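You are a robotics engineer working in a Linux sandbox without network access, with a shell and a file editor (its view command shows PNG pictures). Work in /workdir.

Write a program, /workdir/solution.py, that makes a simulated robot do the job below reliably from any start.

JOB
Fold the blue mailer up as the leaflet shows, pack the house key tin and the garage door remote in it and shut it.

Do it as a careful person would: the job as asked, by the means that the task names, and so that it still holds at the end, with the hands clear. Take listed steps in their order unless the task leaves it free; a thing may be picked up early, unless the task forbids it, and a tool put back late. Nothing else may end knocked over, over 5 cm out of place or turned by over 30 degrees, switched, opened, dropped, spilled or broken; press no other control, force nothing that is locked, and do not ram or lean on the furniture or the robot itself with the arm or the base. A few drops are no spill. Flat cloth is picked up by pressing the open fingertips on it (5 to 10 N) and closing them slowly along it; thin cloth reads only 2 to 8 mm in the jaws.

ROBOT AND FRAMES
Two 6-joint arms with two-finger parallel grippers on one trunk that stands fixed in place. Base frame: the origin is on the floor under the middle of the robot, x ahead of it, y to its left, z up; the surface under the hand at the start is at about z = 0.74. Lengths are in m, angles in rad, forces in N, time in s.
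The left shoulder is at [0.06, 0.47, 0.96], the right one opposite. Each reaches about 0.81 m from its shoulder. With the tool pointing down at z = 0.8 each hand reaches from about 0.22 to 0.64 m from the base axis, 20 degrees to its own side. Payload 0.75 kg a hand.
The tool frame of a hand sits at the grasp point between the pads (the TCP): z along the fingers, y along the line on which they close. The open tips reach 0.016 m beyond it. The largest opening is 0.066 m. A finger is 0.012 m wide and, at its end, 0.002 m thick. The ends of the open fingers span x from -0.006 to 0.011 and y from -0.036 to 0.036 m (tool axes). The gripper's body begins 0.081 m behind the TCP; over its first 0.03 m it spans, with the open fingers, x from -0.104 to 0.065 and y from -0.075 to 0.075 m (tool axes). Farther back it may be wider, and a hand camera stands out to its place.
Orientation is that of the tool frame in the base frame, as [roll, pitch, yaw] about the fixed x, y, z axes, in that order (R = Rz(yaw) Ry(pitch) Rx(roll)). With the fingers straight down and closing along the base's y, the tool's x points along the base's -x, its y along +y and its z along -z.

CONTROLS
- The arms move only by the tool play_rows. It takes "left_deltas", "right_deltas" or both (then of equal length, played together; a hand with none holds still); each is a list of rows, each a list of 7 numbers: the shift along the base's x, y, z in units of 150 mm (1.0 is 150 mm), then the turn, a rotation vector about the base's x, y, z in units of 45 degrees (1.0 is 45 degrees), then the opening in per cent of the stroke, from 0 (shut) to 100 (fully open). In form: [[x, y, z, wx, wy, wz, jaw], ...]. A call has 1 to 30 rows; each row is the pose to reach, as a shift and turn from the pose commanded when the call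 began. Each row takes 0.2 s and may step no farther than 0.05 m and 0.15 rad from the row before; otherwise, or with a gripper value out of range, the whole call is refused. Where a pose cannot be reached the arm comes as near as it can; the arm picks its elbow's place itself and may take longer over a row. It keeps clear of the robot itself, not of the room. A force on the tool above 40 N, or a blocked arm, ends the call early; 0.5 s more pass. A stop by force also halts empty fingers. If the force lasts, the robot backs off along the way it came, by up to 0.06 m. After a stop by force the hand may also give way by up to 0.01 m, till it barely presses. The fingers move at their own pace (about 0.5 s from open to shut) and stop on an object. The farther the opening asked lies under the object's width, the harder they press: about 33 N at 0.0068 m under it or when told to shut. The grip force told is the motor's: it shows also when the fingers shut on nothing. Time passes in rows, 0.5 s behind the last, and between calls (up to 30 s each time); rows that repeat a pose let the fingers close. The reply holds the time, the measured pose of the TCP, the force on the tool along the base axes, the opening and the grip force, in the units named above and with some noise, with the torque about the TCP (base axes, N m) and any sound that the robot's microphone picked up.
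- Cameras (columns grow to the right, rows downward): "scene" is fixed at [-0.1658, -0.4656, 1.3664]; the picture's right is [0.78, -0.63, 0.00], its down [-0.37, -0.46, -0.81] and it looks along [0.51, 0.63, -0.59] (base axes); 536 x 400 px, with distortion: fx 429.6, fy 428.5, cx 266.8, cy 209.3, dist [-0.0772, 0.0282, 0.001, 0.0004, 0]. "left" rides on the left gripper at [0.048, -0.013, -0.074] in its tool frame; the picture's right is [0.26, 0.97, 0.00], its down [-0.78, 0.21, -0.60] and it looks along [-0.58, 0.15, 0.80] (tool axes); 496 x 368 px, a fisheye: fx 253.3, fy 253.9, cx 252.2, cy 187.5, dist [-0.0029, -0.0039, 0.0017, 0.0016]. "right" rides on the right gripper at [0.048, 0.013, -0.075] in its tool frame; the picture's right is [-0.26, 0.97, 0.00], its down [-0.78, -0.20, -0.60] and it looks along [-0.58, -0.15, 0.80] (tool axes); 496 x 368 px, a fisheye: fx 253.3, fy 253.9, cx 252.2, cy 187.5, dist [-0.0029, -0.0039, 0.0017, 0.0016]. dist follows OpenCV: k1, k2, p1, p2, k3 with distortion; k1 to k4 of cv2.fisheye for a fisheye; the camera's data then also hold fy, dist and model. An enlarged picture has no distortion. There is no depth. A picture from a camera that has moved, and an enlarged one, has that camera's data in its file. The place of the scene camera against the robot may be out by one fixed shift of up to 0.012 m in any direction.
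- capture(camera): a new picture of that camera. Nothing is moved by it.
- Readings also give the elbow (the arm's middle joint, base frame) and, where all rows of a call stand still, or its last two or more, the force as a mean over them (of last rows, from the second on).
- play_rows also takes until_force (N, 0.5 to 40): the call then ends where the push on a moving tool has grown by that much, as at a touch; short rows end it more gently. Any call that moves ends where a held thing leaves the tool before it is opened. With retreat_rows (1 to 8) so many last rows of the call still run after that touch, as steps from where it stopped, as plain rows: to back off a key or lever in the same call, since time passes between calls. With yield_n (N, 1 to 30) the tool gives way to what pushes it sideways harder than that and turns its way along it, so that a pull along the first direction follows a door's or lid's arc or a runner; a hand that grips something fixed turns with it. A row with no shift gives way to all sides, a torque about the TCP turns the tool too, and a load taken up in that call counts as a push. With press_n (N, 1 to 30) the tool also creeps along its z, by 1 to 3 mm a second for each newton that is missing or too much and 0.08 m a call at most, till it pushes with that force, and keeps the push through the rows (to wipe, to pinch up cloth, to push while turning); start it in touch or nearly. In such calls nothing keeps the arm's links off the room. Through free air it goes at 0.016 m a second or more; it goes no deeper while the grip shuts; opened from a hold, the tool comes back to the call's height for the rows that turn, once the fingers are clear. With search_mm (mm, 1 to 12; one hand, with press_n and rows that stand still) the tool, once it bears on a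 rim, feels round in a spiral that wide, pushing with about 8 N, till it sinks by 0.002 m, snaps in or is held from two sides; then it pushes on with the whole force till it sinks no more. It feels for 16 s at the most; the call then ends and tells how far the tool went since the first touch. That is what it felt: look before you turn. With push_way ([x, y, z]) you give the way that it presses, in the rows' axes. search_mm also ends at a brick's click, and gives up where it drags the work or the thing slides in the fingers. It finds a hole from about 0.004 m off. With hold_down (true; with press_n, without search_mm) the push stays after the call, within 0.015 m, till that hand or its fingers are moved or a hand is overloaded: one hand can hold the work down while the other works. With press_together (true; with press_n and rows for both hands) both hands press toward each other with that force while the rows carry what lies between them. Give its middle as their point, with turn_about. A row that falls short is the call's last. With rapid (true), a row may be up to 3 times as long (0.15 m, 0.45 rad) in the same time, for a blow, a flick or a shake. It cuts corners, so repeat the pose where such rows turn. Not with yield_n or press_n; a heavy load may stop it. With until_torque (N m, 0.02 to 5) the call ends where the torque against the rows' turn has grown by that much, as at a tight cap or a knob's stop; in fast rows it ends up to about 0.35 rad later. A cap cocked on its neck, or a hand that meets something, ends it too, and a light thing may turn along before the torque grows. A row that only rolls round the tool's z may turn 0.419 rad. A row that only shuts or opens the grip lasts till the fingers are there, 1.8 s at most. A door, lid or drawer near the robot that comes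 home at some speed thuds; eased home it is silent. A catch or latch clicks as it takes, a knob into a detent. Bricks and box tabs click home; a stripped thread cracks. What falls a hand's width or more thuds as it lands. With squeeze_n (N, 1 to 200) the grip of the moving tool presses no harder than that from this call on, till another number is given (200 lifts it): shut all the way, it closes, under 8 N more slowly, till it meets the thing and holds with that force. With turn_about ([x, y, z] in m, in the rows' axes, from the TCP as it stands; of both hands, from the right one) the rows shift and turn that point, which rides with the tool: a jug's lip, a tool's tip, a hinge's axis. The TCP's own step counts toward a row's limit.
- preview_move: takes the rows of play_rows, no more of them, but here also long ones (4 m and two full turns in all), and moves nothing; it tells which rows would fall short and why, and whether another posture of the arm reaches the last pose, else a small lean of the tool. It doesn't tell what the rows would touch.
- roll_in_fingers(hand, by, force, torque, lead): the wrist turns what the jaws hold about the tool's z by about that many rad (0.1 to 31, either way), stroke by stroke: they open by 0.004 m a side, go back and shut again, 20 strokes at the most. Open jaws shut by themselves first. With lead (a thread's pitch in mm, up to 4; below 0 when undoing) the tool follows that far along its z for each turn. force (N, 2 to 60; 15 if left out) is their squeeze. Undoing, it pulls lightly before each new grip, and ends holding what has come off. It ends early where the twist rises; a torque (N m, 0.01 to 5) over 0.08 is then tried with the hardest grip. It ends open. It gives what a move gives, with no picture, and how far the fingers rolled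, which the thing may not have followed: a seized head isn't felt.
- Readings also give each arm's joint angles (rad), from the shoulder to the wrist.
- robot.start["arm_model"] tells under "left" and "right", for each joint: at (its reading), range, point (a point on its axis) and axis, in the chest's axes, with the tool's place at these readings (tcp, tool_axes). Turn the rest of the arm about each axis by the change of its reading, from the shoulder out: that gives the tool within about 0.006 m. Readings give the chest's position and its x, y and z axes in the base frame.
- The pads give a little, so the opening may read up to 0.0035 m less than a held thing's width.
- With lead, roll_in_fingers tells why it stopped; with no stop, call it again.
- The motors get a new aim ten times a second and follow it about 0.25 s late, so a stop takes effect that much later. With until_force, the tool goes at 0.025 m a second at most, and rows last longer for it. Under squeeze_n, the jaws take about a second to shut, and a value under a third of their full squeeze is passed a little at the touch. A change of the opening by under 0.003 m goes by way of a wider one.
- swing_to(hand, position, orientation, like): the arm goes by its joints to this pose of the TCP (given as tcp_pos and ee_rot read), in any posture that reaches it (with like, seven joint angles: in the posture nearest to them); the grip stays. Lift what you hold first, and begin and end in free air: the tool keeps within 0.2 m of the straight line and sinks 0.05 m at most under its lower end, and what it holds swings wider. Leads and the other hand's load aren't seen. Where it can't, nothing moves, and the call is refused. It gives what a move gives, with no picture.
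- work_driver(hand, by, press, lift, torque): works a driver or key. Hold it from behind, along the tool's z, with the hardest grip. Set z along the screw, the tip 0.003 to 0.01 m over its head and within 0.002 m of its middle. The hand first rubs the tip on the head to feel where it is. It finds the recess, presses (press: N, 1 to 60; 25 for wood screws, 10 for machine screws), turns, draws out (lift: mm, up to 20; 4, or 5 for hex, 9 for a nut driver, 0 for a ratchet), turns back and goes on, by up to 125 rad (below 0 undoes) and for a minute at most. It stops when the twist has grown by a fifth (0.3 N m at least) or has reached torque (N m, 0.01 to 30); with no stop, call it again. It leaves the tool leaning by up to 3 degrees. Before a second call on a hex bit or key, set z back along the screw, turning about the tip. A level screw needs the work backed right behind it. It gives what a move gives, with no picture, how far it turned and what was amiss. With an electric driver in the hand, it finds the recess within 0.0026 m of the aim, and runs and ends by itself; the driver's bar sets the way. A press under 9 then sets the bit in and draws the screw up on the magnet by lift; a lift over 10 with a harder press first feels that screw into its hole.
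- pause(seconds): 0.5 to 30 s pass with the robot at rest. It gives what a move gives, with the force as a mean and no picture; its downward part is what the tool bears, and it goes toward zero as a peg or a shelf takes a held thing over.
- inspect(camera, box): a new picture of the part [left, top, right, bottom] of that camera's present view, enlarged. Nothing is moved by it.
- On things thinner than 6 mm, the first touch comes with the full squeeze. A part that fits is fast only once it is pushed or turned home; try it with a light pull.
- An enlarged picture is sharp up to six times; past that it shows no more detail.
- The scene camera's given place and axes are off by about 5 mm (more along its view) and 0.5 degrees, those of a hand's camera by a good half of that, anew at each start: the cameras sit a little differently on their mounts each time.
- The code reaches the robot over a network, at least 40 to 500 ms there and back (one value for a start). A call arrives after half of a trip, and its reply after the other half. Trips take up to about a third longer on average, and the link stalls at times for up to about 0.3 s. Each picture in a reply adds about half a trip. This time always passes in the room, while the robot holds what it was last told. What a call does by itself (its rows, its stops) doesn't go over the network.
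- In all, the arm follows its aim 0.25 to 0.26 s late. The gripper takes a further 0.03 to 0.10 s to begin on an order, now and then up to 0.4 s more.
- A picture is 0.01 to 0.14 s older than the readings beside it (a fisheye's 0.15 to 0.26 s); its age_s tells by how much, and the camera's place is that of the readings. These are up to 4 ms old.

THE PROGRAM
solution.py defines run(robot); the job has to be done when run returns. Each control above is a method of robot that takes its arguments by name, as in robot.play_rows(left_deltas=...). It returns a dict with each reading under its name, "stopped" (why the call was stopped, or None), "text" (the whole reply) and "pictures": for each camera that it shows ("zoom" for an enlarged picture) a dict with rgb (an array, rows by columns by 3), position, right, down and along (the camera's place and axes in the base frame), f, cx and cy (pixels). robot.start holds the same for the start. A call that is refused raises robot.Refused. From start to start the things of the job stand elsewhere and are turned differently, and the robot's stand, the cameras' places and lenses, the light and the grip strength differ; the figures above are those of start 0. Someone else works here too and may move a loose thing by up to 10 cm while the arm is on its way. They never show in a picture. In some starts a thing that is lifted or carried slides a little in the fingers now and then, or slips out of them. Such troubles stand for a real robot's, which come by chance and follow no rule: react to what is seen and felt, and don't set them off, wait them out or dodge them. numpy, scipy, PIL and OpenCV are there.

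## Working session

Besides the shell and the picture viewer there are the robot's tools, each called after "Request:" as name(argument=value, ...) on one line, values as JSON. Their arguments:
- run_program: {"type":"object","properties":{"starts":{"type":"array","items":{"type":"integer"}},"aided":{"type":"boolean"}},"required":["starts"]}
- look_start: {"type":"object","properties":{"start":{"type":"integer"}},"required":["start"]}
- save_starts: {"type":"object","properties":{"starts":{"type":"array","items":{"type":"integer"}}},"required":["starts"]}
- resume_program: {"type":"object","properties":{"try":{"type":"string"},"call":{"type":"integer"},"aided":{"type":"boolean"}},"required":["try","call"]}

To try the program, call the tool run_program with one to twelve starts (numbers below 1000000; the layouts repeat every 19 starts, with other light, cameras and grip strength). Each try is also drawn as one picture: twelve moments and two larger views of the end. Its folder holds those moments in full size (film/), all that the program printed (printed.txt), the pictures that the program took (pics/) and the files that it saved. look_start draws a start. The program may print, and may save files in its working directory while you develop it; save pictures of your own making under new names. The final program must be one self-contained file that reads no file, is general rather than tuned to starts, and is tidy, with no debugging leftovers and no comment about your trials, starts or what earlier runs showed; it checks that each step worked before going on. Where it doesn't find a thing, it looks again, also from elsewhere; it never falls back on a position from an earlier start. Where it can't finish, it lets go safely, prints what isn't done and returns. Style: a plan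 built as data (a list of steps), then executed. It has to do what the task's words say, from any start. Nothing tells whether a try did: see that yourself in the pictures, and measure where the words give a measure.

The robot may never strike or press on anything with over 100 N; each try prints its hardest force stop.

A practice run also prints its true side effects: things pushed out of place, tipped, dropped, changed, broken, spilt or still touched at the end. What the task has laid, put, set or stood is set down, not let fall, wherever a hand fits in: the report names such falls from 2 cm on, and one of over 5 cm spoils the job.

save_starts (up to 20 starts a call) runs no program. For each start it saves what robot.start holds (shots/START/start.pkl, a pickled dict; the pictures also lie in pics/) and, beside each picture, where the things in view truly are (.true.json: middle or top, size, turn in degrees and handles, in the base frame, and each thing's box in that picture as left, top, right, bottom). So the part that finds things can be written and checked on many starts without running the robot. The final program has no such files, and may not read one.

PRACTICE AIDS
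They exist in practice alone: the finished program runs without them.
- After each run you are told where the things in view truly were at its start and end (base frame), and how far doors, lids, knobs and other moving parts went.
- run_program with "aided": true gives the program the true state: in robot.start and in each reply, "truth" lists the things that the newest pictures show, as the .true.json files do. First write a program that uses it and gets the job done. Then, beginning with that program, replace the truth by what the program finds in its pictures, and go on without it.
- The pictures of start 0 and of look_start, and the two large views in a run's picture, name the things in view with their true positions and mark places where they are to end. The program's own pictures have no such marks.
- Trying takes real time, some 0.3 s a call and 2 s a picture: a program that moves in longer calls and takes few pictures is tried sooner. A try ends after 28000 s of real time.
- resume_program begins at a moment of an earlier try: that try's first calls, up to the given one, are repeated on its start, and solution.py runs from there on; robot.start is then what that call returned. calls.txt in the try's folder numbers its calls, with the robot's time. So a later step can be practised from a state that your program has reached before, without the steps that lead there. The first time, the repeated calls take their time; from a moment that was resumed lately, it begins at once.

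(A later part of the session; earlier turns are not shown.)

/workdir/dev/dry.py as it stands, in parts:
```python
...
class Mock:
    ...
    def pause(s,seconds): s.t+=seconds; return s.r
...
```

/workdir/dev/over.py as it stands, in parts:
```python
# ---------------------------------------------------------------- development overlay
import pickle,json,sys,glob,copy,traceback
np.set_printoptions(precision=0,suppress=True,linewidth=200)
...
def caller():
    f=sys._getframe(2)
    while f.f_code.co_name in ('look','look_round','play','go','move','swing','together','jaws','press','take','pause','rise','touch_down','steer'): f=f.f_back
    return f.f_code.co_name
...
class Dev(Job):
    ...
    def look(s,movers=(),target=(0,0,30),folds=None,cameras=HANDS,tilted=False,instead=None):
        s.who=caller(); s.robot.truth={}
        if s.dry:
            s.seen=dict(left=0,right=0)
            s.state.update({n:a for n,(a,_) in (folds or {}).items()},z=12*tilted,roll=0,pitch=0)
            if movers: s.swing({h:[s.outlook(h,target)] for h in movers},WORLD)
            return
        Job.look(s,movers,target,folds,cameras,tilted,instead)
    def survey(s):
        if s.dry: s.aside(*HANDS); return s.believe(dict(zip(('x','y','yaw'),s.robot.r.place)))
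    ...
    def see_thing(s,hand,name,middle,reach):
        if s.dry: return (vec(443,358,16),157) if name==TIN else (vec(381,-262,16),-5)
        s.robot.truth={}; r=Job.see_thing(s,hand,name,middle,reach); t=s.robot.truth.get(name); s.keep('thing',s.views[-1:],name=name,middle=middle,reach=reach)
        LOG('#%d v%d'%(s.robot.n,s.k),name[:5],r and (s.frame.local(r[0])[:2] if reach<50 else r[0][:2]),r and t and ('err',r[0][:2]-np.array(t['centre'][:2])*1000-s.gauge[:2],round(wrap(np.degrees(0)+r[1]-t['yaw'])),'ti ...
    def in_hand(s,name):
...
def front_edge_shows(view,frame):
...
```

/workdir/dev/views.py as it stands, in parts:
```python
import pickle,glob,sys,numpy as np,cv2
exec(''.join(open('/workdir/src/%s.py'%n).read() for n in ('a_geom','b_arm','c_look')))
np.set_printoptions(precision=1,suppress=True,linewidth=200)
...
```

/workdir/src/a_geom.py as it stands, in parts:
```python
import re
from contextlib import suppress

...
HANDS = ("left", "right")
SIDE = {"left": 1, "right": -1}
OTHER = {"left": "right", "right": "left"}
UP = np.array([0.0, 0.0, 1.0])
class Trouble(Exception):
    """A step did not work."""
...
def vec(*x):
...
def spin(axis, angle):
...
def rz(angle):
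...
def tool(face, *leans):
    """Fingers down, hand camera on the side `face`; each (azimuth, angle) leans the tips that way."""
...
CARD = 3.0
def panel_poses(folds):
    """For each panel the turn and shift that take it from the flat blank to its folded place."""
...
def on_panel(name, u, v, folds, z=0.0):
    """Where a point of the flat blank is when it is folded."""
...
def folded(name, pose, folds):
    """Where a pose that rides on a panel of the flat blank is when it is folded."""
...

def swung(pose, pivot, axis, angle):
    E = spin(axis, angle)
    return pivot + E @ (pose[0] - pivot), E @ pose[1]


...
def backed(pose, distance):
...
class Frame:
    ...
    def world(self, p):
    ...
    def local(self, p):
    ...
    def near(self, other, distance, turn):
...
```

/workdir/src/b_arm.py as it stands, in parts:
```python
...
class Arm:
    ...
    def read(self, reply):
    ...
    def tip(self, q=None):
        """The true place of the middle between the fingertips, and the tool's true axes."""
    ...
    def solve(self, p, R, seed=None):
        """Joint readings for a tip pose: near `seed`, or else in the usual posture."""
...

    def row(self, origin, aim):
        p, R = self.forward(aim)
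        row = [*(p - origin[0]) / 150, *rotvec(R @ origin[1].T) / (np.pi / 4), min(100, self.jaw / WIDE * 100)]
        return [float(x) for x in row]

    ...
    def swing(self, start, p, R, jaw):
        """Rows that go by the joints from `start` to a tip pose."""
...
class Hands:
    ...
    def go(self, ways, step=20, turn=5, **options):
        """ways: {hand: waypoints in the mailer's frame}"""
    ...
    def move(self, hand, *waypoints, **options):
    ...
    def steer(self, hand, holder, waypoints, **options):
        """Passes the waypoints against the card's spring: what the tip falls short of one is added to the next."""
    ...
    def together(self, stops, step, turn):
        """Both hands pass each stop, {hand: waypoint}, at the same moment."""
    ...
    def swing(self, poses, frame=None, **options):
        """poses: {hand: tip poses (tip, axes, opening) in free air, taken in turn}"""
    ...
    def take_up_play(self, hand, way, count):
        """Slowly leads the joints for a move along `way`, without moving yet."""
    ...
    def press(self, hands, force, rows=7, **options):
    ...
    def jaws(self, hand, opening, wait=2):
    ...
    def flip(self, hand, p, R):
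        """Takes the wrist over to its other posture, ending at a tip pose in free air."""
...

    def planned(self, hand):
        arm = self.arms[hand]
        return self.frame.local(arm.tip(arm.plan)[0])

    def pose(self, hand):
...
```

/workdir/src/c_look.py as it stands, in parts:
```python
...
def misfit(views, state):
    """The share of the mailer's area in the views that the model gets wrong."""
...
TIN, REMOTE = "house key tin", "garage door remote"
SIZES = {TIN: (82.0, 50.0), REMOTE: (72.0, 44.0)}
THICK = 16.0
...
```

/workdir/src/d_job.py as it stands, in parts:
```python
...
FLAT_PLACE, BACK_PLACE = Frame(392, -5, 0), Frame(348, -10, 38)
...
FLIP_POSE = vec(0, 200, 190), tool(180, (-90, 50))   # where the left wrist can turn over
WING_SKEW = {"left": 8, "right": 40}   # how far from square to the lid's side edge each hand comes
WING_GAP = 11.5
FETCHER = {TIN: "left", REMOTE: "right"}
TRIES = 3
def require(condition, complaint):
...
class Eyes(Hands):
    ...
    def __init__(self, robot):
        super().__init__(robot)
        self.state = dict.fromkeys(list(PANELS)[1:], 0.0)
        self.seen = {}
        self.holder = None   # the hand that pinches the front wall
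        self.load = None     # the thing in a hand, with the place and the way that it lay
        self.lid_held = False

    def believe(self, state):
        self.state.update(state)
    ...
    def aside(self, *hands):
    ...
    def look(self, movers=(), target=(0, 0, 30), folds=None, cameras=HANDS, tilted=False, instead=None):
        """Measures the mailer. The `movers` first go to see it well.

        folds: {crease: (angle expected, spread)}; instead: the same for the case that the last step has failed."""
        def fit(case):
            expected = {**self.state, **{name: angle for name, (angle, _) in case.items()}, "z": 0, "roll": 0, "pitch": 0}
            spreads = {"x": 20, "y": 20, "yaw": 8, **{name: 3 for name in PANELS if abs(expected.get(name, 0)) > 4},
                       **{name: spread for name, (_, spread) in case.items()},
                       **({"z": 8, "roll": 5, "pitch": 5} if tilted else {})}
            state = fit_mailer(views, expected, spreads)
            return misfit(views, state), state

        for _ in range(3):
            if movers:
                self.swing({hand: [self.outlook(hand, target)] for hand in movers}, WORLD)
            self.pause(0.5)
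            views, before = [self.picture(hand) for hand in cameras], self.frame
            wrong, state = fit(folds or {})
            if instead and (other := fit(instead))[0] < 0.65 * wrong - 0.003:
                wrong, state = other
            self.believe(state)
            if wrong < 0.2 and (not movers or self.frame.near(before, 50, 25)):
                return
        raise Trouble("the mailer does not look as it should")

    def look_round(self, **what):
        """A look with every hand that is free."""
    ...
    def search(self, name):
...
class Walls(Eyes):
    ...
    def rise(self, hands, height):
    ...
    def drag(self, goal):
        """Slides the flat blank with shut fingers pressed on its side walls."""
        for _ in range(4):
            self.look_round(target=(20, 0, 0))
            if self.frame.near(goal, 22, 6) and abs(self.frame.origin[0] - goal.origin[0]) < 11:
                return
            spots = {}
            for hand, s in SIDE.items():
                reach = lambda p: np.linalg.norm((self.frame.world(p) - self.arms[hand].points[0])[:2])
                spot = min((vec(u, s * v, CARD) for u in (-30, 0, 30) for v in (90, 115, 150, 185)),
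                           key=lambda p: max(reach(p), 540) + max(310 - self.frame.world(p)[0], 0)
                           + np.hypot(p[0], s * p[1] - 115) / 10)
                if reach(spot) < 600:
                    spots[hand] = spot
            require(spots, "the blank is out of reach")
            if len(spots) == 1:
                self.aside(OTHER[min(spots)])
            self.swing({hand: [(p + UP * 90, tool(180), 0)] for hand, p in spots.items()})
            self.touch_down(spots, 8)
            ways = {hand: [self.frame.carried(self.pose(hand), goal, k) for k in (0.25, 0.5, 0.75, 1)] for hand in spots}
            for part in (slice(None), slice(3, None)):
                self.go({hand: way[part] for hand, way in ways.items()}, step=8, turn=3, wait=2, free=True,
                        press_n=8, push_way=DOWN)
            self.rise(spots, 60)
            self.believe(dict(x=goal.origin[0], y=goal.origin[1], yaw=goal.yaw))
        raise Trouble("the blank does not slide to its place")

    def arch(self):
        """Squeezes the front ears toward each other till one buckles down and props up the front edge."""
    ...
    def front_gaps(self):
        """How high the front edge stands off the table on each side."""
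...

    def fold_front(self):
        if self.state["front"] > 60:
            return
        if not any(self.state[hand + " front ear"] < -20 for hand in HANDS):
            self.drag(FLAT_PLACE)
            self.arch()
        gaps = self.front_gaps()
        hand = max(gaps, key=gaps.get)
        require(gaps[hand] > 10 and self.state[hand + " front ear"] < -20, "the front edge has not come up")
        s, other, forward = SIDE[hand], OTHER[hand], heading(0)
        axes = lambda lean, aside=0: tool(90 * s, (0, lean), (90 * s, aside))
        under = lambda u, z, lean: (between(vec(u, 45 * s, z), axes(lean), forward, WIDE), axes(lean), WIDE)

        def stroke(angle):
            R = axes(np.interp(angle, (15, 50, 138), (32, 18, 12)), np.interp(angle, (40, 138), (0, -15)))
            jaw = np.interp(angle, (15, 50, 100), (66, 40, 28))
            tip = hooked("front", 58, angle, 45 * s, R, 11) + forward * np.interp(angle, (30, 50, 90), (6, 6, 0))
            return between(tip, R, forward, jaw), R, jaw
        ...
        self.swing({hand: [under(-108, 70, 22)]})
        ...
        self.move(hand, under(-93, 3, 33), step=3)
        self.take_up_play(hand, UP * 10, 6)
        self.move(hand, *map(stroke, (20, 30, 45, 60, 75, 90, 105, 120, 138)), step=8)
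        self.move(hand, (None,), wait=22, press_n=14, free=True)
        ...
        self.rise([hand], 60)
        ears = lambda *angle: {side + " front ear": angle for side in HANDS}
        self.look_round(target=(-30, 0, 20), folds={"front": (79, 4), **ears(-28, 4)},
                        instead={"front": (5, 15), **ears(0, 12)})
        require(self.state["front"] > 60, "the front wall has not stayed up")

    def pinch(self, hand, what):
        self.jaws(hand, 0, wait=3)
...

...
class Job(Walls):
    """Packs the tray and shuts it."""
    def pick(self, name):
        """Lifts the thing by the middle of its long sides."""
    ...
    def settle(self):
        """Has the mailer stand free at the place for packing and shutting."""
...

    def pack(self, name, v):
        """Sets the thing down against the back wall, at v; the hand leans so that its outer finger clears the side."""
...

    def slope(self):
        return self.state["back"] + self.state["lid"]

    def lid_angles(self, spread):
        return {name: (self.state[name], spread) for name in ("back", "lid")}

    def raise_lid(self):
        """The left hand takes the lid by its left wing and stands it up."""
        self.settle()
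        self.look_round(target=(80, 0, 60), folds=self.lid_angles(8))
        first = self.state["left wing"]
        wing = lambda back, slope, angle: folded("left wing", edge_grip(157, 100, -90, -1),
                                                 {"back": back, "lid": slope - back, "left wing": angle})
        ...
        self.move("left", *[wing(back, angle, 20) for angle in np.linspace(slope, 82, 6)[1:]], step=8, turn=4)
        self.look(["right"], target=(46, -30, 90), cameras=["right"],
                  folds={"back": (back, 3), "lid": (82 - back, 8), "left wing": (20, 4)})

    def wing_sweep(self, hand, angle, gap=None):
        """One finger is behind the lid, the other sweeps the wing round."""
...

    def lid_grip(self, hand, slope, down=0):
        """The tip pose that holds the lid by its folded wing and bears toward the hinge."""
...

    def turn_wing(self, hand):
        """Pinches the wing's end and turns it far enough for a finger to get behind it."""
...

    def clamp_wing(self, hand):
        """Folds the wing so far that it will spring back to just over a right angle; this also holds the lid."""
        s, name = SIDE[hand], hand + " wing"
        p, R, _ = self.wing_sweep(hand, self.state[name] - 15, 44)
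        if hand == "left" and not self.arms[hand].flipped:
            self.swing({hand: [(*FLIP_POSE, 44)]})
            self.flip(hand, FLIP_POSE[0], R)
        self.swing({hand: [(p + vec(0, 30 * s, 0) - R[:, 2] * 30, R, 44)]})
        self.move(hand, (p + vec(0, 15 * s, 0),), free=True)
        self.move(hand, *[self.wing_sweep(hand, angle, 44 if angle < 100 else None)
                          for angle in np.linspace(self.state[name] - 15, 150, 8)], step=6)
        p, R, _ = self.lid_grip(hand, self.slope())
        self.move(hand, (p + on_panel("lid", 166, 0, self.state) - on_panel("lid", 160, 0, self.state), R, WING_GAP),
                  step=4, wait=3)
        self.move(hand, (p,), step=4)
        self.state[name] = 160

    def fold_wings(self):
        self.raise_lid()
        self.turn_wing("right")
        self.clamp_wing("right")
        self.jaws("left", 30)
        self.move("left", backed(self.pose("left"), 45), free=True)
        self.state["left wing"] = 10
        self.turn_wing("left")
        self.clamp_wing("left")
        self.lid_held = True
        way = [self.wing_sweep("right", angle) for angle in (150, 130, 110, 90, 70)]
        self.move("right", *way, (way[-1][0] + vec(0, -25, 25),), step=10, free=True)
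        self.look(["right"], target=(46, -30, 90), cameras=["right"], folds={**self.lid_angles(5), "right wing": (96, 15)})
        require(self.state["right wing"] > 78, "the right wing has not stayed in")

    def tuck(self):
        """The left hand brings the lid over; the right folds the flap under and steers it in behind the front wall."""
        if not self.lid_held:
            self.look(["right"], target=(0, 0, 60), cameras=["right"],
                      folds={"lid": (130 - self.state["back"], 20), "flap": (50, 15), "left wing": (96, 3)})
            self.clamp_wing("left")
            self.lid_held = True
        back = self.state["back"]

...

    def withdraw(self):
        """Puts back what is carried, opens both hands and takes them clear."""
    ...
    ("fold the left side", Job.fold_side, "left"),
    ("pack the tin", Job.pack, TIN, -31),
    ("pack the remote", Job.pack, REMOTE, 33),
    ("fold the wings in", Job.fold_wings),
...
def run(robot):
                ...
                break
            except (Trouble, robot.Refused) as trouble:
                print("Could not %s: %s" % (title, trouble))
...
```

```bash
cd /workdir; cp -r src src_069
python3 - <<'E'
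import re
def sub(f,a,b,n=1):
    s=open(f).read(); assert s.count(a)>=1,(f,a[:60]); assert n==0 or s.count(a)==n,(a[:60],s.count(a)); open(f,'w').write(s.replace(a,b))
def between(f,a,b,new):
    s=open(f).read(); i=s.index(a); j=s.index(b,i); open(f,'w').write(s[:i]+new+s[j:])
A,B,C,D=['src/%s.py'%n for n in ('a_geom','b_arm','c_look','d_job')]
sub(A,'''def swung(''','''def unfolded(name, pose, folds):
    R, t = panel_poses(folds)[name]
    return R.T @ (pose[0] - t), R.T @ pose[1]


def swung(''')
sub(B,'''            first += max(1, int(re.search(r"row (\\d+)", reply["stopped"]).group(1)) - 2)
''','''            off = lambda k: sum(abs(rows[min(k, len(rows) - 1)][0] - self.arms[hand].q).max() for hand, rows in paths.items())
            first = min(range(first + 1, first + 25), key=off)
''')
sub(A,'import re\n','')
sub('dev/over.py','import pickle,json','import re,pickle,json')
sub(B,'''    def row(self, origin, aim):''','''    def reaches(self, p, R):
        with suppress(Trouble):
            return self.solve(p, R)[2] > 0.1

    def row(self, origin, aim):''')
sub(B,'''    def planned(self, hand):
        arm = self.arms[hand]
        return self.frame.local(arm.tip(arm.plan)[0])
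''','''    def planned_pose(self, hand):
        p, R = self.arms[hand].tip(self.arms[hand].plan)
        return self.frame.local(p), self.frame.R.T @ R

    def planned(self, hand):
        return self.planned_pose(hand)[0]
''')
sub(D,'WING_GAP = 11.5\n','')
sub(D,'''        """Measures the mailer. The `movers` first go to see it well.
''','''        """Measures the mailer and returns the misfit. The `movers` first go to see it well.
''')
sub(D,'''            if wrong < 0.2 and (not movers or self.frame.near(before, 50, 25)):
                return
''','''            if wrong < 0.16 and (not movers or self.frame.near(before, 50, 25)):
                return wrong
''')
sub(D,'''                if reach(spot) < 600:
''','''                if all(self.arms[hand].reaches(self.frame.world(spot + UP * z), self.frame.R @ tool(180)) for z in (0, 90)):
''')
sub(D,'''    def fold_front(self):
        if self.state["front"] > 60:
            return
        if not any(self.state[hand + " front ear"] < -20 for hand in HANDS):
            self.drag(FLAT_PLACE)
            self.arch()
        gaps = self.front_gaps()
        hand = max(gaps, key=gaps.get)
        require(gaps[hand] > 10 and self.state[hand + " front ear"] < -20, "the front edge has not come up")
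''','''    def front_stands(self):
        ears = lambda *angle: {side + " front ear": angle for side in HANDS}
        self.look_round(target=(-30, 0, 20), folds={"front": (79, 4), **ears(-28, 4)},
                        instead={"front": (15, 20), **ears(0, 12)})
        return self.state["front"] > 60

    def fold_front(self):
        if self.state["front"] > 20 and self.front_stands():
            return
        propped = lambda hand: self.state["front"] > 20 or self.state[hand + " front ear"] < -20
        if not any(map(propped, HANDS)):
            self.drag(FLAT_PLACE)
            self.arch()
        gaps = self.front_gaps()
        hand = max(gaps, key=gaps.get)
        require(gaps[hand] > 10 and propped(hand), "the front edge has not come up")
''')
sub(D,'''        self.take_up_play(hand, UP * 10, 6)
''','''        self.state["front"] = 79
        self.take_up_play(hand, UP * 10, 6)
''')
between(D,'''        ears = lambda *angle: {side + " front ear": angle for side in HANDS}
        self.look_round(target=(-30, 0, 20), folds={"front": (79, 4), **ears(-28, 4)},
                        instead={"front": (5, 15)''','    def pinch(','''        require(self.front_stands(), "the front wall has not stayed up")

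''')
between(D,'    def pack(self','    def slope(','''    def lies_inside(self, name, floor):
        """Whether the thing is seen on the pile in the tray, clear of where the flap and the wings will go."""
        for hand in (FETCHER[name], OTHER[FETCHER[name]]):
            if found := self.see_thing(hand, name, self.frame.world((0, 0, floor + THICK)), 40):
                half = abs(rz(found[1] - self.frame.yaw)[:2, :2]) @ SIZES[name] / 2
                self.pile = self.frame.local(found[0])[:2]
                return self.pile[0] - half[0] > -38 and abs(self.pile[1]) + half[1] < 57

    def pack(self, name, floor):
        """Sets the thing down crosswise in the middle of the tray, on what lies there up to the height `floor`."""
        hand = FETCHER[name]
        self.settle()
        if self.lies_inside(name, floor):
            return
        self.aside(OTHER[hand])
        self.pick(name)
        R = tool(90 * SIDE[hand])
        self.swing({hand: [(vec(0, 20 * SIDE[hand], 120), R, 0)]})
        offset, state, frame = R @ self.in_hand(name), dict(self.state), self.frame
        self.look(cameras=[OTHER[hand]])
        require(self.frame.near(frame, 12, 7), "the mailer has moved")
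        self.believe(state)
        at = lambda z: (vec(*self.pile, z) - offset,)
        self.move(hand, at(70), free=True)
        self.move(hand, at(70), free=True)
        require(self.arms[hand].gap > SIZES[name][1] - 5, "the %s has slipped out" % name)
        self.move(hand, at(floor + 3), step=8)
        self.load = None
        self.jaws(hand, SIZES[name][1] + 5, wait=3)
        self.move(hand, at(40), at(110), step=12, free=True)
        self.look_round()
        require(self.lies_inside(name, floor), "the %s does not lie in the mailer" % name)

''')
sub(D,'''        self.lid_held = False

    def believe''','''        self.pile = vec(2, 0)   # where the things go in the tray
        self.lid_held = False

    def believe''')
between(D,'    def lid_angles(','    def raise_lid(','''    def lid_angles(self, spread):
        return {name: (self.state[name], spread) for name in ("back", "lid")}

    def see_lid(self, slope, spread, target, **others):
        """A look with the right hand, the lid expected at `slope`; returns the misfit."""
        folds = {name.replace("_", " "): angle for name, angle in others.items()}
        return self.look(["right"], target, {"lid": (slope - self.state["back"], spread), **folds}, ["right"])

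''')
between(D,'    def lid_grip(','    def turn_wing(','')
between(D,'    def clamp_wing(','    def withdraw(','''    def clamp_wing(self, hand):
        """Clamps the wing flat on the lid, so that it will spring back to just over a right angle; this holds the lid."""
        s, name = SIDE[hand], hand + " wing"
        p, R, _ = self.wing_sweep(hand, self.state[name] - 15, 44)
        if hand == "left" and not self.arms[hand].flipped:
            self.swing({hand: [(*FLIP_POSE, 44)]})
            self.flip(hand, FLIP_POSE[0], R)
        self.swing({hand: [(p + vec(0, 30 * s, 0) - R[:, 2] * 30, R, 44)]})
        self.move(hand, (p + vec(0, 15 * s, 0),), free=True)
        self.move(hand, *[self.wing_sweep(hand, angle, 44 if angle < 100 else None)
                          for angle in np.linspace(self.state[name] - 15, 150, 8)], step=6)
        self.move(hand, (on_panel("lid", 168, 47 * s, self.state, CARD), R, 0), step=4, wait=3)
        self.state[name] = 172
        require(3.5 < self.arms[hand].gap < 9, "the %s is not clamped on the lid" % name)
        self.move(hand, (on_panel("lid", 162, 47 * s, self.state, CARD),), step=4)

    def fold_wings(self):
        self.raise_lid()
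        self.turn_wing("right")
        self.clamp_wing("right")
        self.jaws("left", 30)
        self.move("left", backed(self.pose("left"), 45), free=True)
        self.state["left wing"] = 10
        self.turn_wing("left")
        self.clamp_wing("left")
        self.lid_held = True
        way = [self.wing_sweep("right", angle) for angle in (150, 130, 110, 90, 70)]
        self.move("right", *way, (way[-1][0] + vec(0, -25, 25),), step=10, free=True)
        self.see_lid(self.slope(), 5, (46, -30, 90), back=(self.state["back"], 5), right_wing=(101, 15))
        require(self.state["right wing"] > 82, "the right wing has not stayed in")

    def lid_way(self):
        """The way of the left hand that holds the lid: its pose for a slope, bearing `down` on the box."""
        (p, R), back = unfolded("lid", self.planned_pose("left"), self.state), self.state["back"]
        return lambda slope, down=0: folded("lid", (p + UP * down, spin((1, 0, 0), -down) @ R),
                                            {"back": back, "lid": slope - back})

    def flap_is_in(self, slope, flap):
        """The flap hides the front wall's cut edge unless it is behind that wall."""
        wrong = self.see_lid(slope, 8, (-20, 0, 60), flap=(flap, 3))
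        return wrong < 0.1 and self.slope() > 146 and front_edge_shows(self.seen["right"], self.frame)

    def tuck(self):
        """The left hand brings the lid over; the right folds the flap under and steers it in behind the front wall."""
        if not self.lid_held:
            self.see_lid(125, 25, (0, 0, 60), flap=(40, 20), left_wing=(103, 3))
            self.clamp_wing("left")
            self.lid_held = True
        back, down = self.state["back"], 0

        def on_flap(slope, flap, radius, off=0):
            p = on_panel("flap", 194.4 + radius, 32, {"back": back, "lid": slope - back, "flap": flap}, -off - 5)
            return p, tool(180, (0, np.interp(flap, (0, 110), (0, 22))), (90, 12))

        for _ in range(3):
            holding = self.lid_way()
            self.move("left", *[holding(slope, -down) for slope in np.linspace(self.slope(), 134, 6)[1:]], step=8, turn=4)
            self.look(cameras=["right"], folds={"lid": (132 - back, 6), "flap": (self.state["flap"], 3 + 3 * down)})
            holding, first, down = self.lid_way(), self.slope(), 4
            p, R = on_flap(first, self.state["flap"], 38, 14)
            self.swing({"right": [(p + UP * 30, R, 0)]})
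            self.move("right", (p,), free=True)
            self.move("right", *[on_flap(first, flap, 37) for flap in np.linspace(self.state["flap"], 70, 6)], step=6)
            lead = self.steer("right", "left", [on_flap(first, flap, 37) for flap in (85, 100, 115, 126)], step=6)
            self.together([{"left": holding(slope, down * share), "right": (p + lead, R)}
                           for slope, flap, radius, share in ((140, 124, 36, 0.25), (147, 120, 33, 0.5), (155, 113, 27, 1))
                           for p, R in [on_flap(slope, flap, radius)]], step=4, turn=2)
            p = on_flap(155, 95, 24)[0]
            self.move("right", (p,), (p + vec(-15, -10, 65),), step=10, free=True)
            if self.flap_is_in(155, 104):
                return
            self.state["flap"] = 55
        raise Trouble("the flap has not gone in")

    def shut(self):
        """The right hand takes the lid over from the left and presses it home."""
        if not self.lid_held and not self.flap_is_in(165, 98):
            self.tuck()
        back, slope = self.state["back"], self.slope()
        on_lid = lambda slope, off=0: (on_panel("lid", 178, -8, {"back": back, "lid": slope - back}, -off),
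                                       tool(180, (90, 12)))
        self.swing({"right": [(*on_lid(slope, 40), 0)]})
        self.move("right", on_lid(slope, 20), free=True)
        self.move("right", on_lid(slope, -1), step=8)
        if self.lid_held:
            self.lid_held = False
            p, R = self.pose("left")
            up = on_lid(slope, 1)[0] - on_lid(slope)[0]
            self.move("left", (p + up * 3, R, 16), wait=2)
            self.move("left", (p + up * 3 - R[:, 2] * 60,), (p + up * 50 - R[:, 2] * 100,), step=8, free=True)
            self.state["left wing"] = 103
        self.move("right", *map(on_lid, np.linspace(slope, 179, 5)[1:]), step=4)
        self.press(["right"], 9, rows=9, hold_down=True)
        self.pause(12)
        self.rise(["right"], 70)
        self.pause(5)
        require(self.flap_is_in(178, 91) and self.slope() > 174, "the lid does not stay shut")

''')
sub(D,'''        self.look(["right"], target=(46, -30, 90), cameras=["right"],
                  folds={"back": (back, 3), "lid": (82 - back, 8), "left wing": (20, 4)})''','''        self.see_lid(82, 8, (46, -30, 90), left_wing=(20, 4))''')
sub(D,'''    ("pack the tin", Job.pack, TIN, -31),
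    ("pack the remote", Job.pack, REMOTE, 33),''','''    ("pack the tin", Job.pack, TIN, CARD),
    ("pack the remote", Job.pack, REMOTE, CARD + THICK),''')
sub(D,'except (Trouble, robot.Refused) as trouble','except (Trouble, ValueError, robot.Refused) as trouble')
O='dev/over.py'
sub(O,"            return\n        Job.look(s,movers,target,folds,cameras,tilted,instead)","            return 0\n        return Job.look(s,movers,target,folds,cameras,tilted,instead)")
sub(O,"'touch_down','steer')","'touch_down','steer','see_lid')")
sub(O,"        if s.dry: return (vec(443,358,16),157)","        if s.dry and reach<50: s.flipflop=getattr(s,'flipflop',0)+1; return (s.frame.world((2,0,19)),s.frame.yaw+90) if s.flipflop%3==0 else None\n        if s.dry: return (vec(443,358,16),157)")
E
sed -n 80,120p dev/dry.py; ./mk; time python3 dev/dry.py 2>&1 | sed -n '/== 11/,$p' | cut -c1-220; rm -f dev.txt
```

```text
        return s.r
    def swing_to(s,hand,position,orientation,like):
        h=hand; s.q[h]=np.delete(like,2); s.aim[h]=s.q[h].copy(); s.r=dict(s.r); s.r[h+'_tcp_pos']=position; s.r[h+'_ee_rot']=orientation; s.r[h+'_joint angles']=like; s.t+=4; print('flip',np.degrees(like).round()); return s.r
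    def setup(s,job,G): G['require']=lambda *a:0; G['LOG']=print
    def pause(s,seconds): s.t+=seconds; return s.r
if __name__=='__main__':
    SKIP=int(sys.argv[1]) if len(sys.argv)>1 else 0
    m=Mock(); M['run'](m); print('time %.0f s, %d calls'%(m.t,m.n))
== 11 pack
== 12 pack
== 13 fold_wings
flip [  8.  30.   0. 110. -98. -86.  48.]
== 14 tuck
#309 steer:377 (2 rows)  r.bar/flap=4@2
#310 steer:377 (2 rows)  r.bar/flap=-1@2
#311 tuck:1350 (14 rows)  r.bar/flap=-1@5
#312 tuck:1354 (8 rows)  r.bar/flap=4@1
== 15 shut
time 709 s, 322 calls
real	0m55.663s
user	0m55.527s
sys	0m0.121s
```

```bash
cd /workdir; python3 - <<'E'
f='src/d_job.py'; s=open(f).read()
a='''                self.pile = self.frame.local(found[0])[:2]
                return self.pile[0] - half[0] > -38 and abs(self.pile[1]) + half[1] < 57
'''
b='''                u, v, _ = self.frame.local(found[0])
                self.pile = np.clip((u, v), (-2, -10), (6, 10))
                return u - half[0] > -38 and abs(v) + half[1] < 57
'''
assert a in s; open(f,'w').write(s.replace(a,b))
E
./mk "EACH=('tuck','shut','pack')" TRIES=2; python3 -c "import ast;ast.parse(open('solution.py').read())"
```

```text
(no output)
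```

Request:
run_program(starts=[19,20,21,23,24,26,28,32,33,35], aided=true)

```text
start 19: the program ran to its end; ended at 722 s after 408 calls; force stops 0; side effects: none; picture: runs/070_start19/film.png
truly, at the start (base frame, m): blue mailer middle [0.341, 0.083, 0.741], turned -110.0 degrees; house key tin middle [0.436, 0.399, 0.748], turned -69.0 degrees; blue mailer inside top [0.345, 0.081, 0.743], turned -110.0 degrees; garage door remote middle [0.293, -0.23, 0.748], turned 130.0 degrees; blue mailer right back ear middle [0.377, -0.036, 0.741], turned to 0.0 degrees (shut 90.0, open 0.0); blue mailer right wall top middle [0.293, -0.054, 0.741], turned to -0.0 degrees (shut 90.0, open 0.0); blue mailer right inner wall middle [0.282, -0.084, 0.741], turned to -0.0 degrees (shut 90.0, open 0.0); blue mailer right outer wall middle [0.303, -0.024, 0.741], turned to -0.0 degrees (shut 90.0, open 0.0); blue mailer right lid wing middle [0.45, -0.055, 0.741], turned to 0.0 degrees (shut 90.0, open 0.0); blue mailer right front ear middle [0.238, 0.013, 0.741], turned to -0.0 degrees (shut 90.0, open 0.0); blue mailer back wall middle [0.412, 0.057, 0.741], turned to -0.0 degrees (shut 90.0, open 0.0); blue mailer lid middle [0.482, 0.032, 0.741], turned to -0.0 degrees (shut 90.0, open 0.0); blue mailer front wall middle [0.27, 0.108, 0.741], turned to 0.0 degrees (shut 90.0, open 0.0); blue mailer left inner wall middle [0.4, 0.249, 0.741], turned to -0.0 degrees (shut 90.0, open 0.0); blue mailer left wall top middle [0.39, 0.219, 0.741], turned to -0.0 degrees (shut 90.0, open 0.0); blue mailer left outer wall middle [0.379, 0.189, 0.741], turned to -0.0 degrees (shut 90.0, open 0.0)
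truly, at the end (base frame, m): blue mailer middle [0.365, 0.009, 0.741], turned -99.0 degrees; house key tin middle [0.365, 0.013, 0.751], turned -98.0 degrees; blue mailer inside top [0.368, 0.008, 0.743], turned -99.0 degrees; garage door remote middle [0.378, -0.307, 0.748], turned 9.0 degrees; tube vase middle [0.395, -0.405, 0.818], turned -90.0 degrees; tube vase middle [0.46, -0.405, 0.818], turned -90.0 degrees; ball knob middle [0.295, -0.37, 0.757], turned -90.0 degrees; tube vase middle [0.525, -0.405, 0.818], turned -90.0 degrees; tube holder middle [0.46, -0.405, 0.753], turned -90.0 degrees; ball knob middle [0.295, -0.435, 0.757], turned -90.0 degrees; blue mailer right lid wing middle [0.444, -0.098, 0.818], turned to -0.3 degrees (shut 90.0, open 0.0); blue mailer left wall top middle [0.377, 0.088, 0.8], turned to 88.9 degrees (shut 90.0, open 0.0); blue mailer right wall top middle [0.352, -0.07, 0.8], turned to 88.4 degrees (shut 90.0, open 0.0); blue mailer left front ear middle [0.347, 0.093, 0.771], turned to 89.3 degrees (shut 90.0, open 0.0); blue mailer right back ear middle [0.382, -0.075, 0.771], turned to 89.3 degrees (shut 90.0, open 0.0); top rail middle [0.42, -0.515, 0.746], turned 0.0 degrees
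truly, parts that move: blue mailer right back ear turns from 90 (shut) to 0 (open) degrees: 0 at the start, -31.7 to 172 on the way, 89.3 at the end; blue mailer right wall top turns from 90 (shut) to 0 (open) degrees: -0 at the start, -0.2 to 90 on the way, 88.4 at the end; blue mailer right inner wall turns from 90 (shut) to 0 (open) degrees: -0 at the start, -0 to 110.1 on the way, 90.9 at the end; blue mailer right outer wall turns from 90 (shut) to 0 (open) degrees: -0 at the start, -0.1 to 90.5 on the way, 89.4 at the end; blue mailer right lid wing turns from 90 (shut) to 0 (open) degrees: 0 at the start, -2 to 2.3 on the way, -0.3 at the end; blue mailer right front ear turns from 90 (shut) to 0 (open) degrees: -0 at the start, -45.5 to 149.4 on the way, 89.3 at the end; blue mailer back wall turns from 90 (shut) to 0 (open) degrees: -0 at the start, -0.2 to 150.3 on the way, 81.9 at the end; blue mailer lid turns from 90 (shut) to 0 (open) degrees: -0 at the start, -104.6 to 0.5 on the way, -56.4 at the end
Could not pack the remote: the mailer has moved
Could not pack the remote: the mailer has moved
Not done: pack the remote; fold the wings in; tuck the flap in; shut the lid
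t 721.5

start 20: the program ran to its end; ended at 682 s after 378 calls; force stops 0; side effects: none; picture: runs/070_start20/film.png
truly, at the start (base frame, m): blue mailer middle [0.414, 0.057, 0.742], turned -152.0 degrees; house key tin middle [0.474, 0.298, 0.748], turned 161.0 degrees; blue mailer inside top [0.416, 0.053, 0.743], turned -152.0 degrees; garage door remote middle [0.366, -0.28, 0.748], turned -37.0 degrees; blue mailer right lid wing middle [0.402, -0.118, 0.742], turned to -0.0 degrees (shut 90.0, open 0.0); blue mailer right back ear middle [0.36, -0.055, 0.742], turned to -0.0 degrees (shut 90.0, open 0.0); blue mailer right inner wall middle [0.258, -0.026, 0.742], turned to -0.0 degrees (shut 90.0, open 0.0); blue mailer right wall top middle [0.286, -0.011, 0.742], turned to -0.0 degrees (shut 90.0, open 0.0); blue mailer right outer wall middle [0.315, 0.004, 0.742], turned to -0.1 degrees (shut 90.0, open 0.0); blue mailer lid middle [0.484, -0.075, 0.742], turned to -0.0 degrees (shut 90.0, open 0.0); blue mailer back wall middle [0.449, -0.01, 0.742], turned to -0.1 degrees (shut 90.0, open 0.0); blue mailer front wall middle [0.379, 0.123, 0.742], turned to -0.0 degrees (shut 90.0, open 0.0); blue mailer tuck flap middle [0.517, -0.137, 0.742], turned to 0.0 degrees (shut 90.0, open 0.0); blue mailer right front ear middle [0.291, 0.075, 0.742], turned to -0.0 degrees (shut 90.0, open 0.0); blue mailer left front ear middle [0.468, 0.169, 0.742], turned to -0.0 degrees (shut 90.0, open 0.0); blue mailer left lid wing middle [0.566, -0.032, 0.742], turned to -0.0 degrees (shut 90.0, open 0.0)
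truly, at the end (base frame, m): blue mailer middle [0.379, 0.002, 0.741], turned -100.0 degrees; house key tin middle [0.377, 0.004, 0.751], turned 82.0 degrees; blue mailer inside top [0.383, 0.001, 0.743], turned -100.0 degrees; garage door remote middle [0.334, -0.21, 0.748], turned -38.0 degrees; ball knob middle [0.345, -0.42, 0.757], turned -90.0 degrees; blue mailer right lid wing middle [0.458, -0.106, 0.817], turned to -1.0 degrees (shut 90.0, open 0.0); tube vase middle [0.445, -0.455, 0.818], turned -90.0 degrees; blue mailer right wall top middle [0.366, -0.077, 0.8], turned to 88.3 degrees (shut 90.0, open 0.0); blue mailer right back ear middle [0.396, -0.082, 0.772], turned to 89.3 degrees (shut 90.0, open 0.0); blue mailer right outer wall middle [0.365, -0.081, 0.771], turned to 89.4 degrees (shut 90.0, open 0.0); blue mailer right inner wall middle [0.366, -0.074, 0.772], turned to 91.0 degrees (shut 90.0, open 0.0); blue mailer right front ear middle [0.335, -0.072, 0.772], turned to 89.3 degrees (shut 90.0, open 0.0); tube vase middle [0.51, -0.455, 0.818], turned -90.0 degrees; ball knob middle [0.345, -0.485, 0.757], turned -90.0 degrees; tube holder middle [0.51, -0.455, 0.753], turned -90.0 degrees; blue mailer left wall top middle [0.393, 0.081, 0.8], turned to 88.3 degrees (shut 90.0, open 0.0)
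truly, parts that move: blue mailer right lid wing turns from 90 (shut) to 0 (open) degrees: -0 at the start, -3.5 to 7.5 on the way, -1 at the end; blue mailer right back ear turns from 90 (shut) to 0 (open) degrees: -0 at the start, -47.8 to 172 on the way, 89.3 at the end; blue mailer right inner wall turns from 90 (shut) to 0 (open) degrees: -0 at the start, -0 to 110.5 on the way, 91 at the end; blue mailer right wall top turns from 90 (shut) to 0 (open) degrees: -0 at the start, -0 to 97.8 on the way, 88.3 at the end; blue mailer right outer wall turns from 90 (shut) to 0 (open) degrees: -0.1 at the start, -0.1 to 90.5 on the way, 89.4 at the end; blue mailer lid turns from 90 (shut) to 0 (open) degrees: -0 at the start, -107.2 to 0.8 on the way, -57.7 at the end; blue mailer back wall turns from 90 (shut) to 0 (open) degrees: -0.1 at the start, -0.4 to 153.9 on the way, 81.5 at the end; blue mailer front wall turns from 90 (shut) to 0 (open) degrees: -0 at the start, -1.5 to 155.3 on the way, 81.4 at the end
Could not pack the remote: the mailer has moved
Could not pack the remote: the garage door remote is not between the fingers
Not done: pack the remote; fold the wings in; tuck the flap in; shut the lid
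t 681.8

start 21: the program ran to its end; ended at 726 s after 390 calls; force stops 0; side effects: none; picture: runs/070_start21/film.png
truly, at the start (base frame, m): blue mailer middle [0.394, 0.107, 0.741], turned -54.0 degrees; house key tin middle [0.391, 0.442, 0.748], turned -40.0 degrees; blue mailer inside top [0.397, 0.109, 0.743], turned -54.0 degrees; garage door remote middle [0.477, -0.296, 0.748], turned 120.0 degrees; blue mailer left lid wing middle [0.46, 0.27, 0.741], turned to 0.0 degrees (shut 90.0, open 0.0); blue mailer left back ear middle [0.395, 0.231, 0.741], turned to 0.0 degrees (shut 90.0, open 0.0); blue mailer lid middle [0.515, 0.195, 0.741], turned to -0.0 degrees (shut 90.0, open 0.0); blue mailer tuck flap middle [0.571, 0.236, 0.741], turned to -0.0 degrees (shut 90.0, open 0.0); blue mailer back wall middle [0.455, 0.151, 0.741], turned to -0.0 degrees (shut 90.0, open 0.0); blue mailer left outer wall middle [0.328, 0.198, 0.741], turned to -0.0 degrees (shut 90.0, open 0.0); blue mailer left wall top middle [0.309, 0.224, 0.741], turned to -0.0 degrees (shut 90.0, open 0.0); blue mailer left inner wall middle [0.29, 0.25, 0.741], turned to -0.0 degrees (shut 90.0, open 0.0); blue mailer right lid wing middle [0.569, 0.119, 0.741], turned to 0.0 degrees (shut 90.0, open 0.0); blue mailer right back ear middle [0.512, 0.069, 0.741], turned to 0.0 degrees (shut 90.0, open 0.0); blue mailer left front ear middle [0.275, 0.144, 0.741], turned to -0.0 degrees (shut 90.0, open 0.0); blue mailer right front ear middle [0.392, -0.017, 0.741], turned to -0.0 degrees (shut 90.0, open 0.0)
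truly, at the end (base frame, m): blue mailer middle [0.38, 0.01, 0.741], turned -98.0 degrees; house key tin middle [0.381, 0.018, 0.751], turned -97.0 degrees; blue mailer inside top [0.384, 0.009, 0.743], turned -98.0 degrees; garage door remote middle [0.485, -0.298, 0.748], turned 118.0 degrees; tube vase middle [0.51, -0.455, 0.818], turned -90.0 degrees; tube vase middle [0.445, -0.455, 0.818], turned -90.0 degrees; tube vase middle [0.575, -0.455, 0.818], turned -90.0 degrees; blue mailer right lid wing middle [0.46, -0.096, 0.819], turned to -0.3 degrees (shut 90.0, open 0.0); tube holder middle [0.51, -0.455, 0.753], turned -90.0 degrees; ball knob middle [0.345, -0.42, 0.757], turned -90.0 degrees; blue mailer left wall top middle [0.392, 0.089, 0.8], turned to 90.5 degrees (shut 90.0, open 0.0); blue mailer left front ear middle [0.362, 0.094, 0.771], turned to 89.3 degrees (shut 90.0, open 0.0); blue mailer left outer wall middle [0.393, 0.092, 0.771], turned to 89.4 degrees (shut 90.0, open 0.0); blue mailer right back ear middle [0.398, -0.074, 0.771], turned to 89.3 degrees (shut 90.0, open 0.0); blue mailer right wall top middle [0.369, -0.07, 0.8], turned to 90.5 degrees (shut 90.0, open 0.0); blue mailer left inner wall middle [0.392, 0.085, 0.771], turned to 88.8 degrees (shut 90.0, open 0.0)
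truly, parts that move: blue mailer left lid wing turns from 90 (shut) to 0 (open) degrees: 0 at the start, -1.4 to 2.2 on the way, 0.5 at the end; blue mailer left back ear turns from 90 (shut) to 0 (open) degrees: 0 at the start, -32.5 to 172 on the way, 89.3 at the end; blue mailer lid turns from 90 (shut) to 0 (open) degrees: -0 at the start, -103.3 to 0.8 on the way, -55.9 at the end; blue mailer tuck flap turns from 90 (shut) to 0 (open) degrees: -0 at the start, -0.1 to -0 on the way, -0.1 at the end; blue mailer back wall turns from 90 (shut) to 0 (open) degrees: -0 at the start, -0.1 to 149.9 on the way, 82.5 at the end; blue mailer left outer wall turns from 90 (shut) to 0 (open) degrees: -0 at the start, -0 to 90.5 on the way, 89.4 at the end; blue mailer left wall top turns from 90 (shut) to 0 (open) degrees: -0 at the start, -0 to 92.1 on the way, 90.5 at the end; blue mailer left inner wall turns from 90 (shut) to 0 (open) degrees: -0 at the start, -0 to 109.4 on the way, 88.8 at the end
Could not pack the remote: the mailer has moved
Could not pack the remote: the mailer has moved
Not done: pack the remote; fold the wings in; tuck the flap in; shut the lid
t 726.0

start 23: the program ran to its end; ended at 687 s after 395 calls; force stops 0; side effects: none; picture: runs/070_start23/film.png
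truly, at the start (base frame, m): blue mailer middle [0.388, -0.001, 0.742], turned -45.0 degrees; house key tin middle [0.447, 0.299, 0.748], turned 156.0 degrees; blue mailer inside top [0.391, 0.002, 0.743], turned -45.0 degrees; garage door remote middle [0.399, -0.26, 0.748], turned -177.0 degrees; blue mailer front wall middle [0.335, -0.054, 0.742], turned to -0.0 degrees (shut 90.0, open 0.0); blue mailer right front ear middle [0.406, -0.124, 0.742], turned to -0.0 degrees (shut 90.0, open 0.0); blue mailer right outer wall middle [0.467, -0.081, 0.742], turned to -0.0 degrees (shut 90.0, open 0.0); blue mailer left front ear middle [0.265, 0.018, 0.742], turned to -0.0 degrees (shut 90.0, open 0.0); blue mailer right wall top middle [0.49, -0.104, 0.742], turned to -0.0 degrees (shut 90.0, open 0.0); blue mailer right inner wall middle [0.512, -0.126, 0.742], turned to -0.0 degrees (shut 90.0, open 0.0); blue mailer left outer wall middle [0.309, 0.079, 0.742], turned to -0.0 degrees (shut 90.0, open 0.0); blue mailer back wall middle [0.442, 0.052, 0.742], turned to -0.0 degrees (shut 90.0, open 0.0); blue mailer right back ear middle [0.511, -0.02, 0.742], turned to -0.0 degrees (shut 90.0, open 0.0); blue mailer left wall top middle [0.287, 0.102, 0.742], turned to -0.0 degrees (shut 90.0, open 0.0); blue mailer left back ear middle [0.371, 0.122, 0.742], turned to 0.0 degrees (shut 90.0, open 0.0); blue mailer left inner wall middle [0.264, 0.125, 0.742], turned to -0.0 degrees (shut 90.0, open 0.0)
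truly, at the end (base frame, m): blue mailer middle [0.377, 0.0, 0.741], turned -99.0 degrees; house key tin middle [0.377, 0.005, 0.751], turned 83.0 degrees; blue mailer inside top [0.381, 0.0, 0.743], turned -99.0 degrees; garage door remote middle [0.387, -0.304, 0.748], turned -172.0 degrees; tube vase middle [0.395, -0.455, 0.818], turned -90.0 degrees; tube vase middle [0.46, -0.455, 0.818], turned -90.0 degrees; ball knob middle [0.295, -0.42, 0.757], turned -90.0 degrees; tube vase middle [0.525, -0.455, 0.818], turned -90.0 degrees; blue mailer right lid wing middle [0.458, -0.106, 0.816], turned to -1.0 degrees (shut 90.0, open 0.0); tube holder middle [0.46, -0.455, 0.753], turned -90.0 degrees; blue mailer right wall top middle [0.365, -0.079, 0.8], turned to 90.2 degrees (shut 90.0, open 0.0); ball knob middle [0.295, -0.485, 0.757], turned -90.0 degrees; blue mailer right back ear middle [0.395, -0.083, 0.771], turned to 89.3 degrees (shut 90.0, open 0.0); blue mailer left wall top middle [0.389, 0.08, 0.8], turned to 90.2 degrees (shut 90.0, open 0.0); blue mailer right outer wall middle [0.365, -0.082, 0.771], turned to 89.4 degrees (shut 90.0, open 0.0); blue mailer right inner wall middle [0.366, -0.075, 0.771], turned to 89.1 degrees (shut 90.0, open 0.0)
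truly, parts that move: blue mailer front wall turns from 90 (shut) to 0 (open) degrees: -0 at the start, -1.4 to 151.6 on the way, 82.3 at the end; blue mailer right front ear turns from 90 (shut) to 0 (open) degrees: -0 at the start, -84.5 to 148.2 on the way, 89.3 at the end; blue mailer right outer wall turns from 90 (shut) to 0 (open) degrees: -0 at the start, -1.3 to 90.5 on the way, 89.4 at the end; blue mailer left front ear turns from 90 (shut) to 0 (open) degrees: -0 at the start, -45.7 to 148.4 on the way, 89.3 at the end; blue mailer right wall top turns from 90 (shut) to 0 (open) degrees: -0 at the start, -0 to 98.1 on the way, 90.2 at the end; blue mailer right inner wall turns from 90 (shut) to 0 (open) degrees: -0 at the start, -0 to 112.1 on the way, 89.1 at the end; blue mailer left outer wall turns from 90 (shut) to 0 (open) degrees: -0 at the start, -0 to 90.5 on the way, 89.4 at the end; blue mailer back wall turns from 90 (shut) to 0 (open) degrees: -0 at the start, -0.1 to 157.7 on the way, 82.4 at the end
Could not pack the remote: the mailer has moved
Could not pack the remote: the mailer has moved
Not done: pack the remote; fold the wings in; tuck the flap in; shut the lid
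t 686.7

start 24: the program ran to its end; ended at 757 s after 394 calls; force stops 0; side effects: none; picture: runs/070_start24/film.png
truly, at the start (base frame, m): blue mailer middle [0.311, 0.112, 0.741], turned -76.0 degrees; house key tin middle [0.419, 0.461, 0.748], turned 177.0 degrees; blue mailer inside top [0.315, 0.113, 0.743], turned -76.0 degrees; garage door remote middle [0.348, -0.242, 0.748], turned 40.0 degrees; blue mailer right wall top middle [0.346, -0.029, 0.741], turned to -0.0 degrees (shut 90.0, open 0.0); blue mailer right outer wall middle [0.338, 0.003, 0.741], turned to -0.0 degrees (shut 90.0, open 0.0); blue mailer right inner wall middle [0.354, -0.059, 0.741], turned to -0.0 degrees (shut 90.0, open 0.0); blue mailer right back ear middle [0.407, 0.033, 0.741], turned to 0.0 degrees (shut 90.0, open 0.0); blue mailer right front ear middle [0.264, -0.003, 0.741], turned to -0.0 degrees (shut 90.0, open 0.0); blue mailer left inner wall middle [0.267, 0.283, 0.741], turned to -0.0 degrees (shut 90.0, open 0.0); blue mailer left wall top middle [0.275, 0.252, 0.741], turned to -0.0 degrees (shut 90.0, open 0.0); blue mailer right lid wing middle [0.478, 0.058, 0.741], turned to 0.0 degrees (shut 90.0, open 0.0); blue mailer left back ear middle [0.358, 0.227, 0.741], turned to 0.0 degrees (shut 90.0, open 0.0); blue mailer back wall middle [0.384, 0.13, 0.741], turned to -0.0 degrees (shut 90.0, open 0.0); blue mailer left outer wall middle [0.283, 0.221, 0.741], turned to -0.0 degrees (shut 90.0, open 0.0); blue mailer front wall middle [0.238, 0.093, 0.741], turned to 0.0 degrees (shut 90.0, open 0.0)
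truly, at the end (base frame, m): blue mailer middle [0.379, 0.007, 0.741], turned -98.0 degrees; house key tin middle [0.38, 0.014, 0.751], turned 85.0 degrees; blue mailer inside top [0.383, 0.007, 0.743], turned -98.0 degrees; garage door remote middle [0.392, -0.301, 0.748], turned 9.0 degrees; tube vase middle [0.395, -0.405, 0.818], turned -90.0 degrees; tube vase middle [0.46, -0.405, 0.818], turned -90.0 degrees; tube vase middle [0.525, -0.405, 0.818], turned -90.0 degrees; ball knob middle [0.295, -0.37, 0.757], turned -90.0 degrees; tube holder middle [0.46, -0.405, 0.753], turned -90.0 degrees; ball knob middle [0.295, -0.435, 0.757], turned -90.0 degrees; blue mailer right lid wing middle [0.462, -0.098, 0.817], turned to -0.5 degrees (shut 90.0, open 0.0); blue mailer right wall top middle [0.368, -0.072, 0.8], turned to 87.8 degrees (shut 90.0, open 0.0); blue mailer left wall top middle [0.39, 0.087, 0.8], turned to 87.9 degrees (shut 90.0, open 0.0); blue mailer right back ear middle [0.399, -0.076, 0.772], turned to 89.3 degrees (shut 90.0, open 0.0); blue mailer right outer wall middle [0.368, -0.075, 0.771], turned to 89.4 degrees (shut 90.0, open 0.0); top rail middle [0.42, -0.515, 0.746], turned 0.0 degrees
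truly, parts that move: blue mailer right wall top turns from 90 (shut) to 0 (open) degrees: -0 at the start, -0.5 to 92.7 on the way, 87.8 at the end; blue mailer right outer wall turns from 90 (shut) to 0 (open) degrees: -0 at the start, -0.2 to 90.6 on the way, 89.4 at the end; blue mailer right inner wall turns from 90 (shut) to 0 (open) degrees: -0 at the start, -0 to 111.8 on the way, 91.5 at the end; blue mailer right back ear turns from 90 (shut) to 0 (open) degrees: 0 at the start, -31.9 to 172 on the way, 89.3 at the end; blue mailer right front ear turns from 90 (shut) to 0 (open) degrees: -0 at the start, -71.9 to 147.3 on the way, 89.3 at the end; blue mailer left inner wall turns from 90 (shut) to 0 (open) degrees: -0 at the start, -0 to 108.9 on the way, 91.4 at the end; blue mailer left wall top turns from 90 (shut) to 0 (open) degrees: -0 at the start, -0 to 93.4 on the way, 87.9 at the end; blue mailer right lid wing turns from 90 (shut) to 0 (open) degrees: 0 at the start, -0.8 to 2.3 on the way, -0.5 at the end
Could not pack the remote: the mailer has moved
Could not pack the remote: the mailer has moved
Not done: pack the remote; fold the wings in; tuck the flap in; shut the lid
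t 757.3

start 26: the program ran to its end; ended at 725 s after 418 calls; force stops 0; side effects: none; picture: runs/070_start26/film.png
truly, at the start (base frame, m): blue mailer middle [0.357, 0.106, 0.742], turned -113.0 degrees; house key tin middle [0.491, 0.293, 0.75], turned -102.0 degrees; blue mailer inside top [0.361, 0.104, 0.743], turned -113.0 degrees; garage door remote middle [0.457, -0.238, 0.748], turned 4.0 degrees; blue mailer right inner wall middle [0.288, -0.056, 0.742], turned to -0.0 degrees (shut 90.0, open 0.0); blue mailer right wall top middle [0.3, -0.028, 0.742], turned to -0.0 degrees (shut 90.0, open 0.0); blue mailer right back ear middle [0.386, -0.015, 0.741], turned to 0.0 degrees (shut 90.0, open 0.0); blue mailer right outer wall middle [0.313, 0.002, 0.742], turned to -0.0 degrees (shut 90.0, open 0.0); blue mailer right lid wing middle [0.458, -0.039, 0.741], turned to 0.0 degrees (shut 90.0, open 0.0); blue mailer left inner wall middle [0.427, 0.268, 0.742], turned to -0.0 degrees (shut 90.0, open 0.0); blue mailer left wall top middle [0.415, 0.239, 0.742], turned to -0.0 degrees (shut 90.0, open 0.0); blue mailer right front ear middle [0.25, 0.043, 0.742], turned to -0.0 degrees (shut 90.0, open 0.0); blue mailer left outer wall middle [0.402, 0.209, 0.742], turned to 0.0 degrees (shut 90.0, open 0.0); blue mailer back wall middle [0.427, 0.076, 0.741], turned to 0.0 degrees (shut 90.0, open 0.0); blue mailer left front ear middle [0.329, 0.227, 0.742], turned to -0.0 degrees (shut 90.0, open 0.0); blue mailer lid middle [0.495, 0.047, 0.741], turned to -0.0 degrees (shut 90.0, open 0.0)
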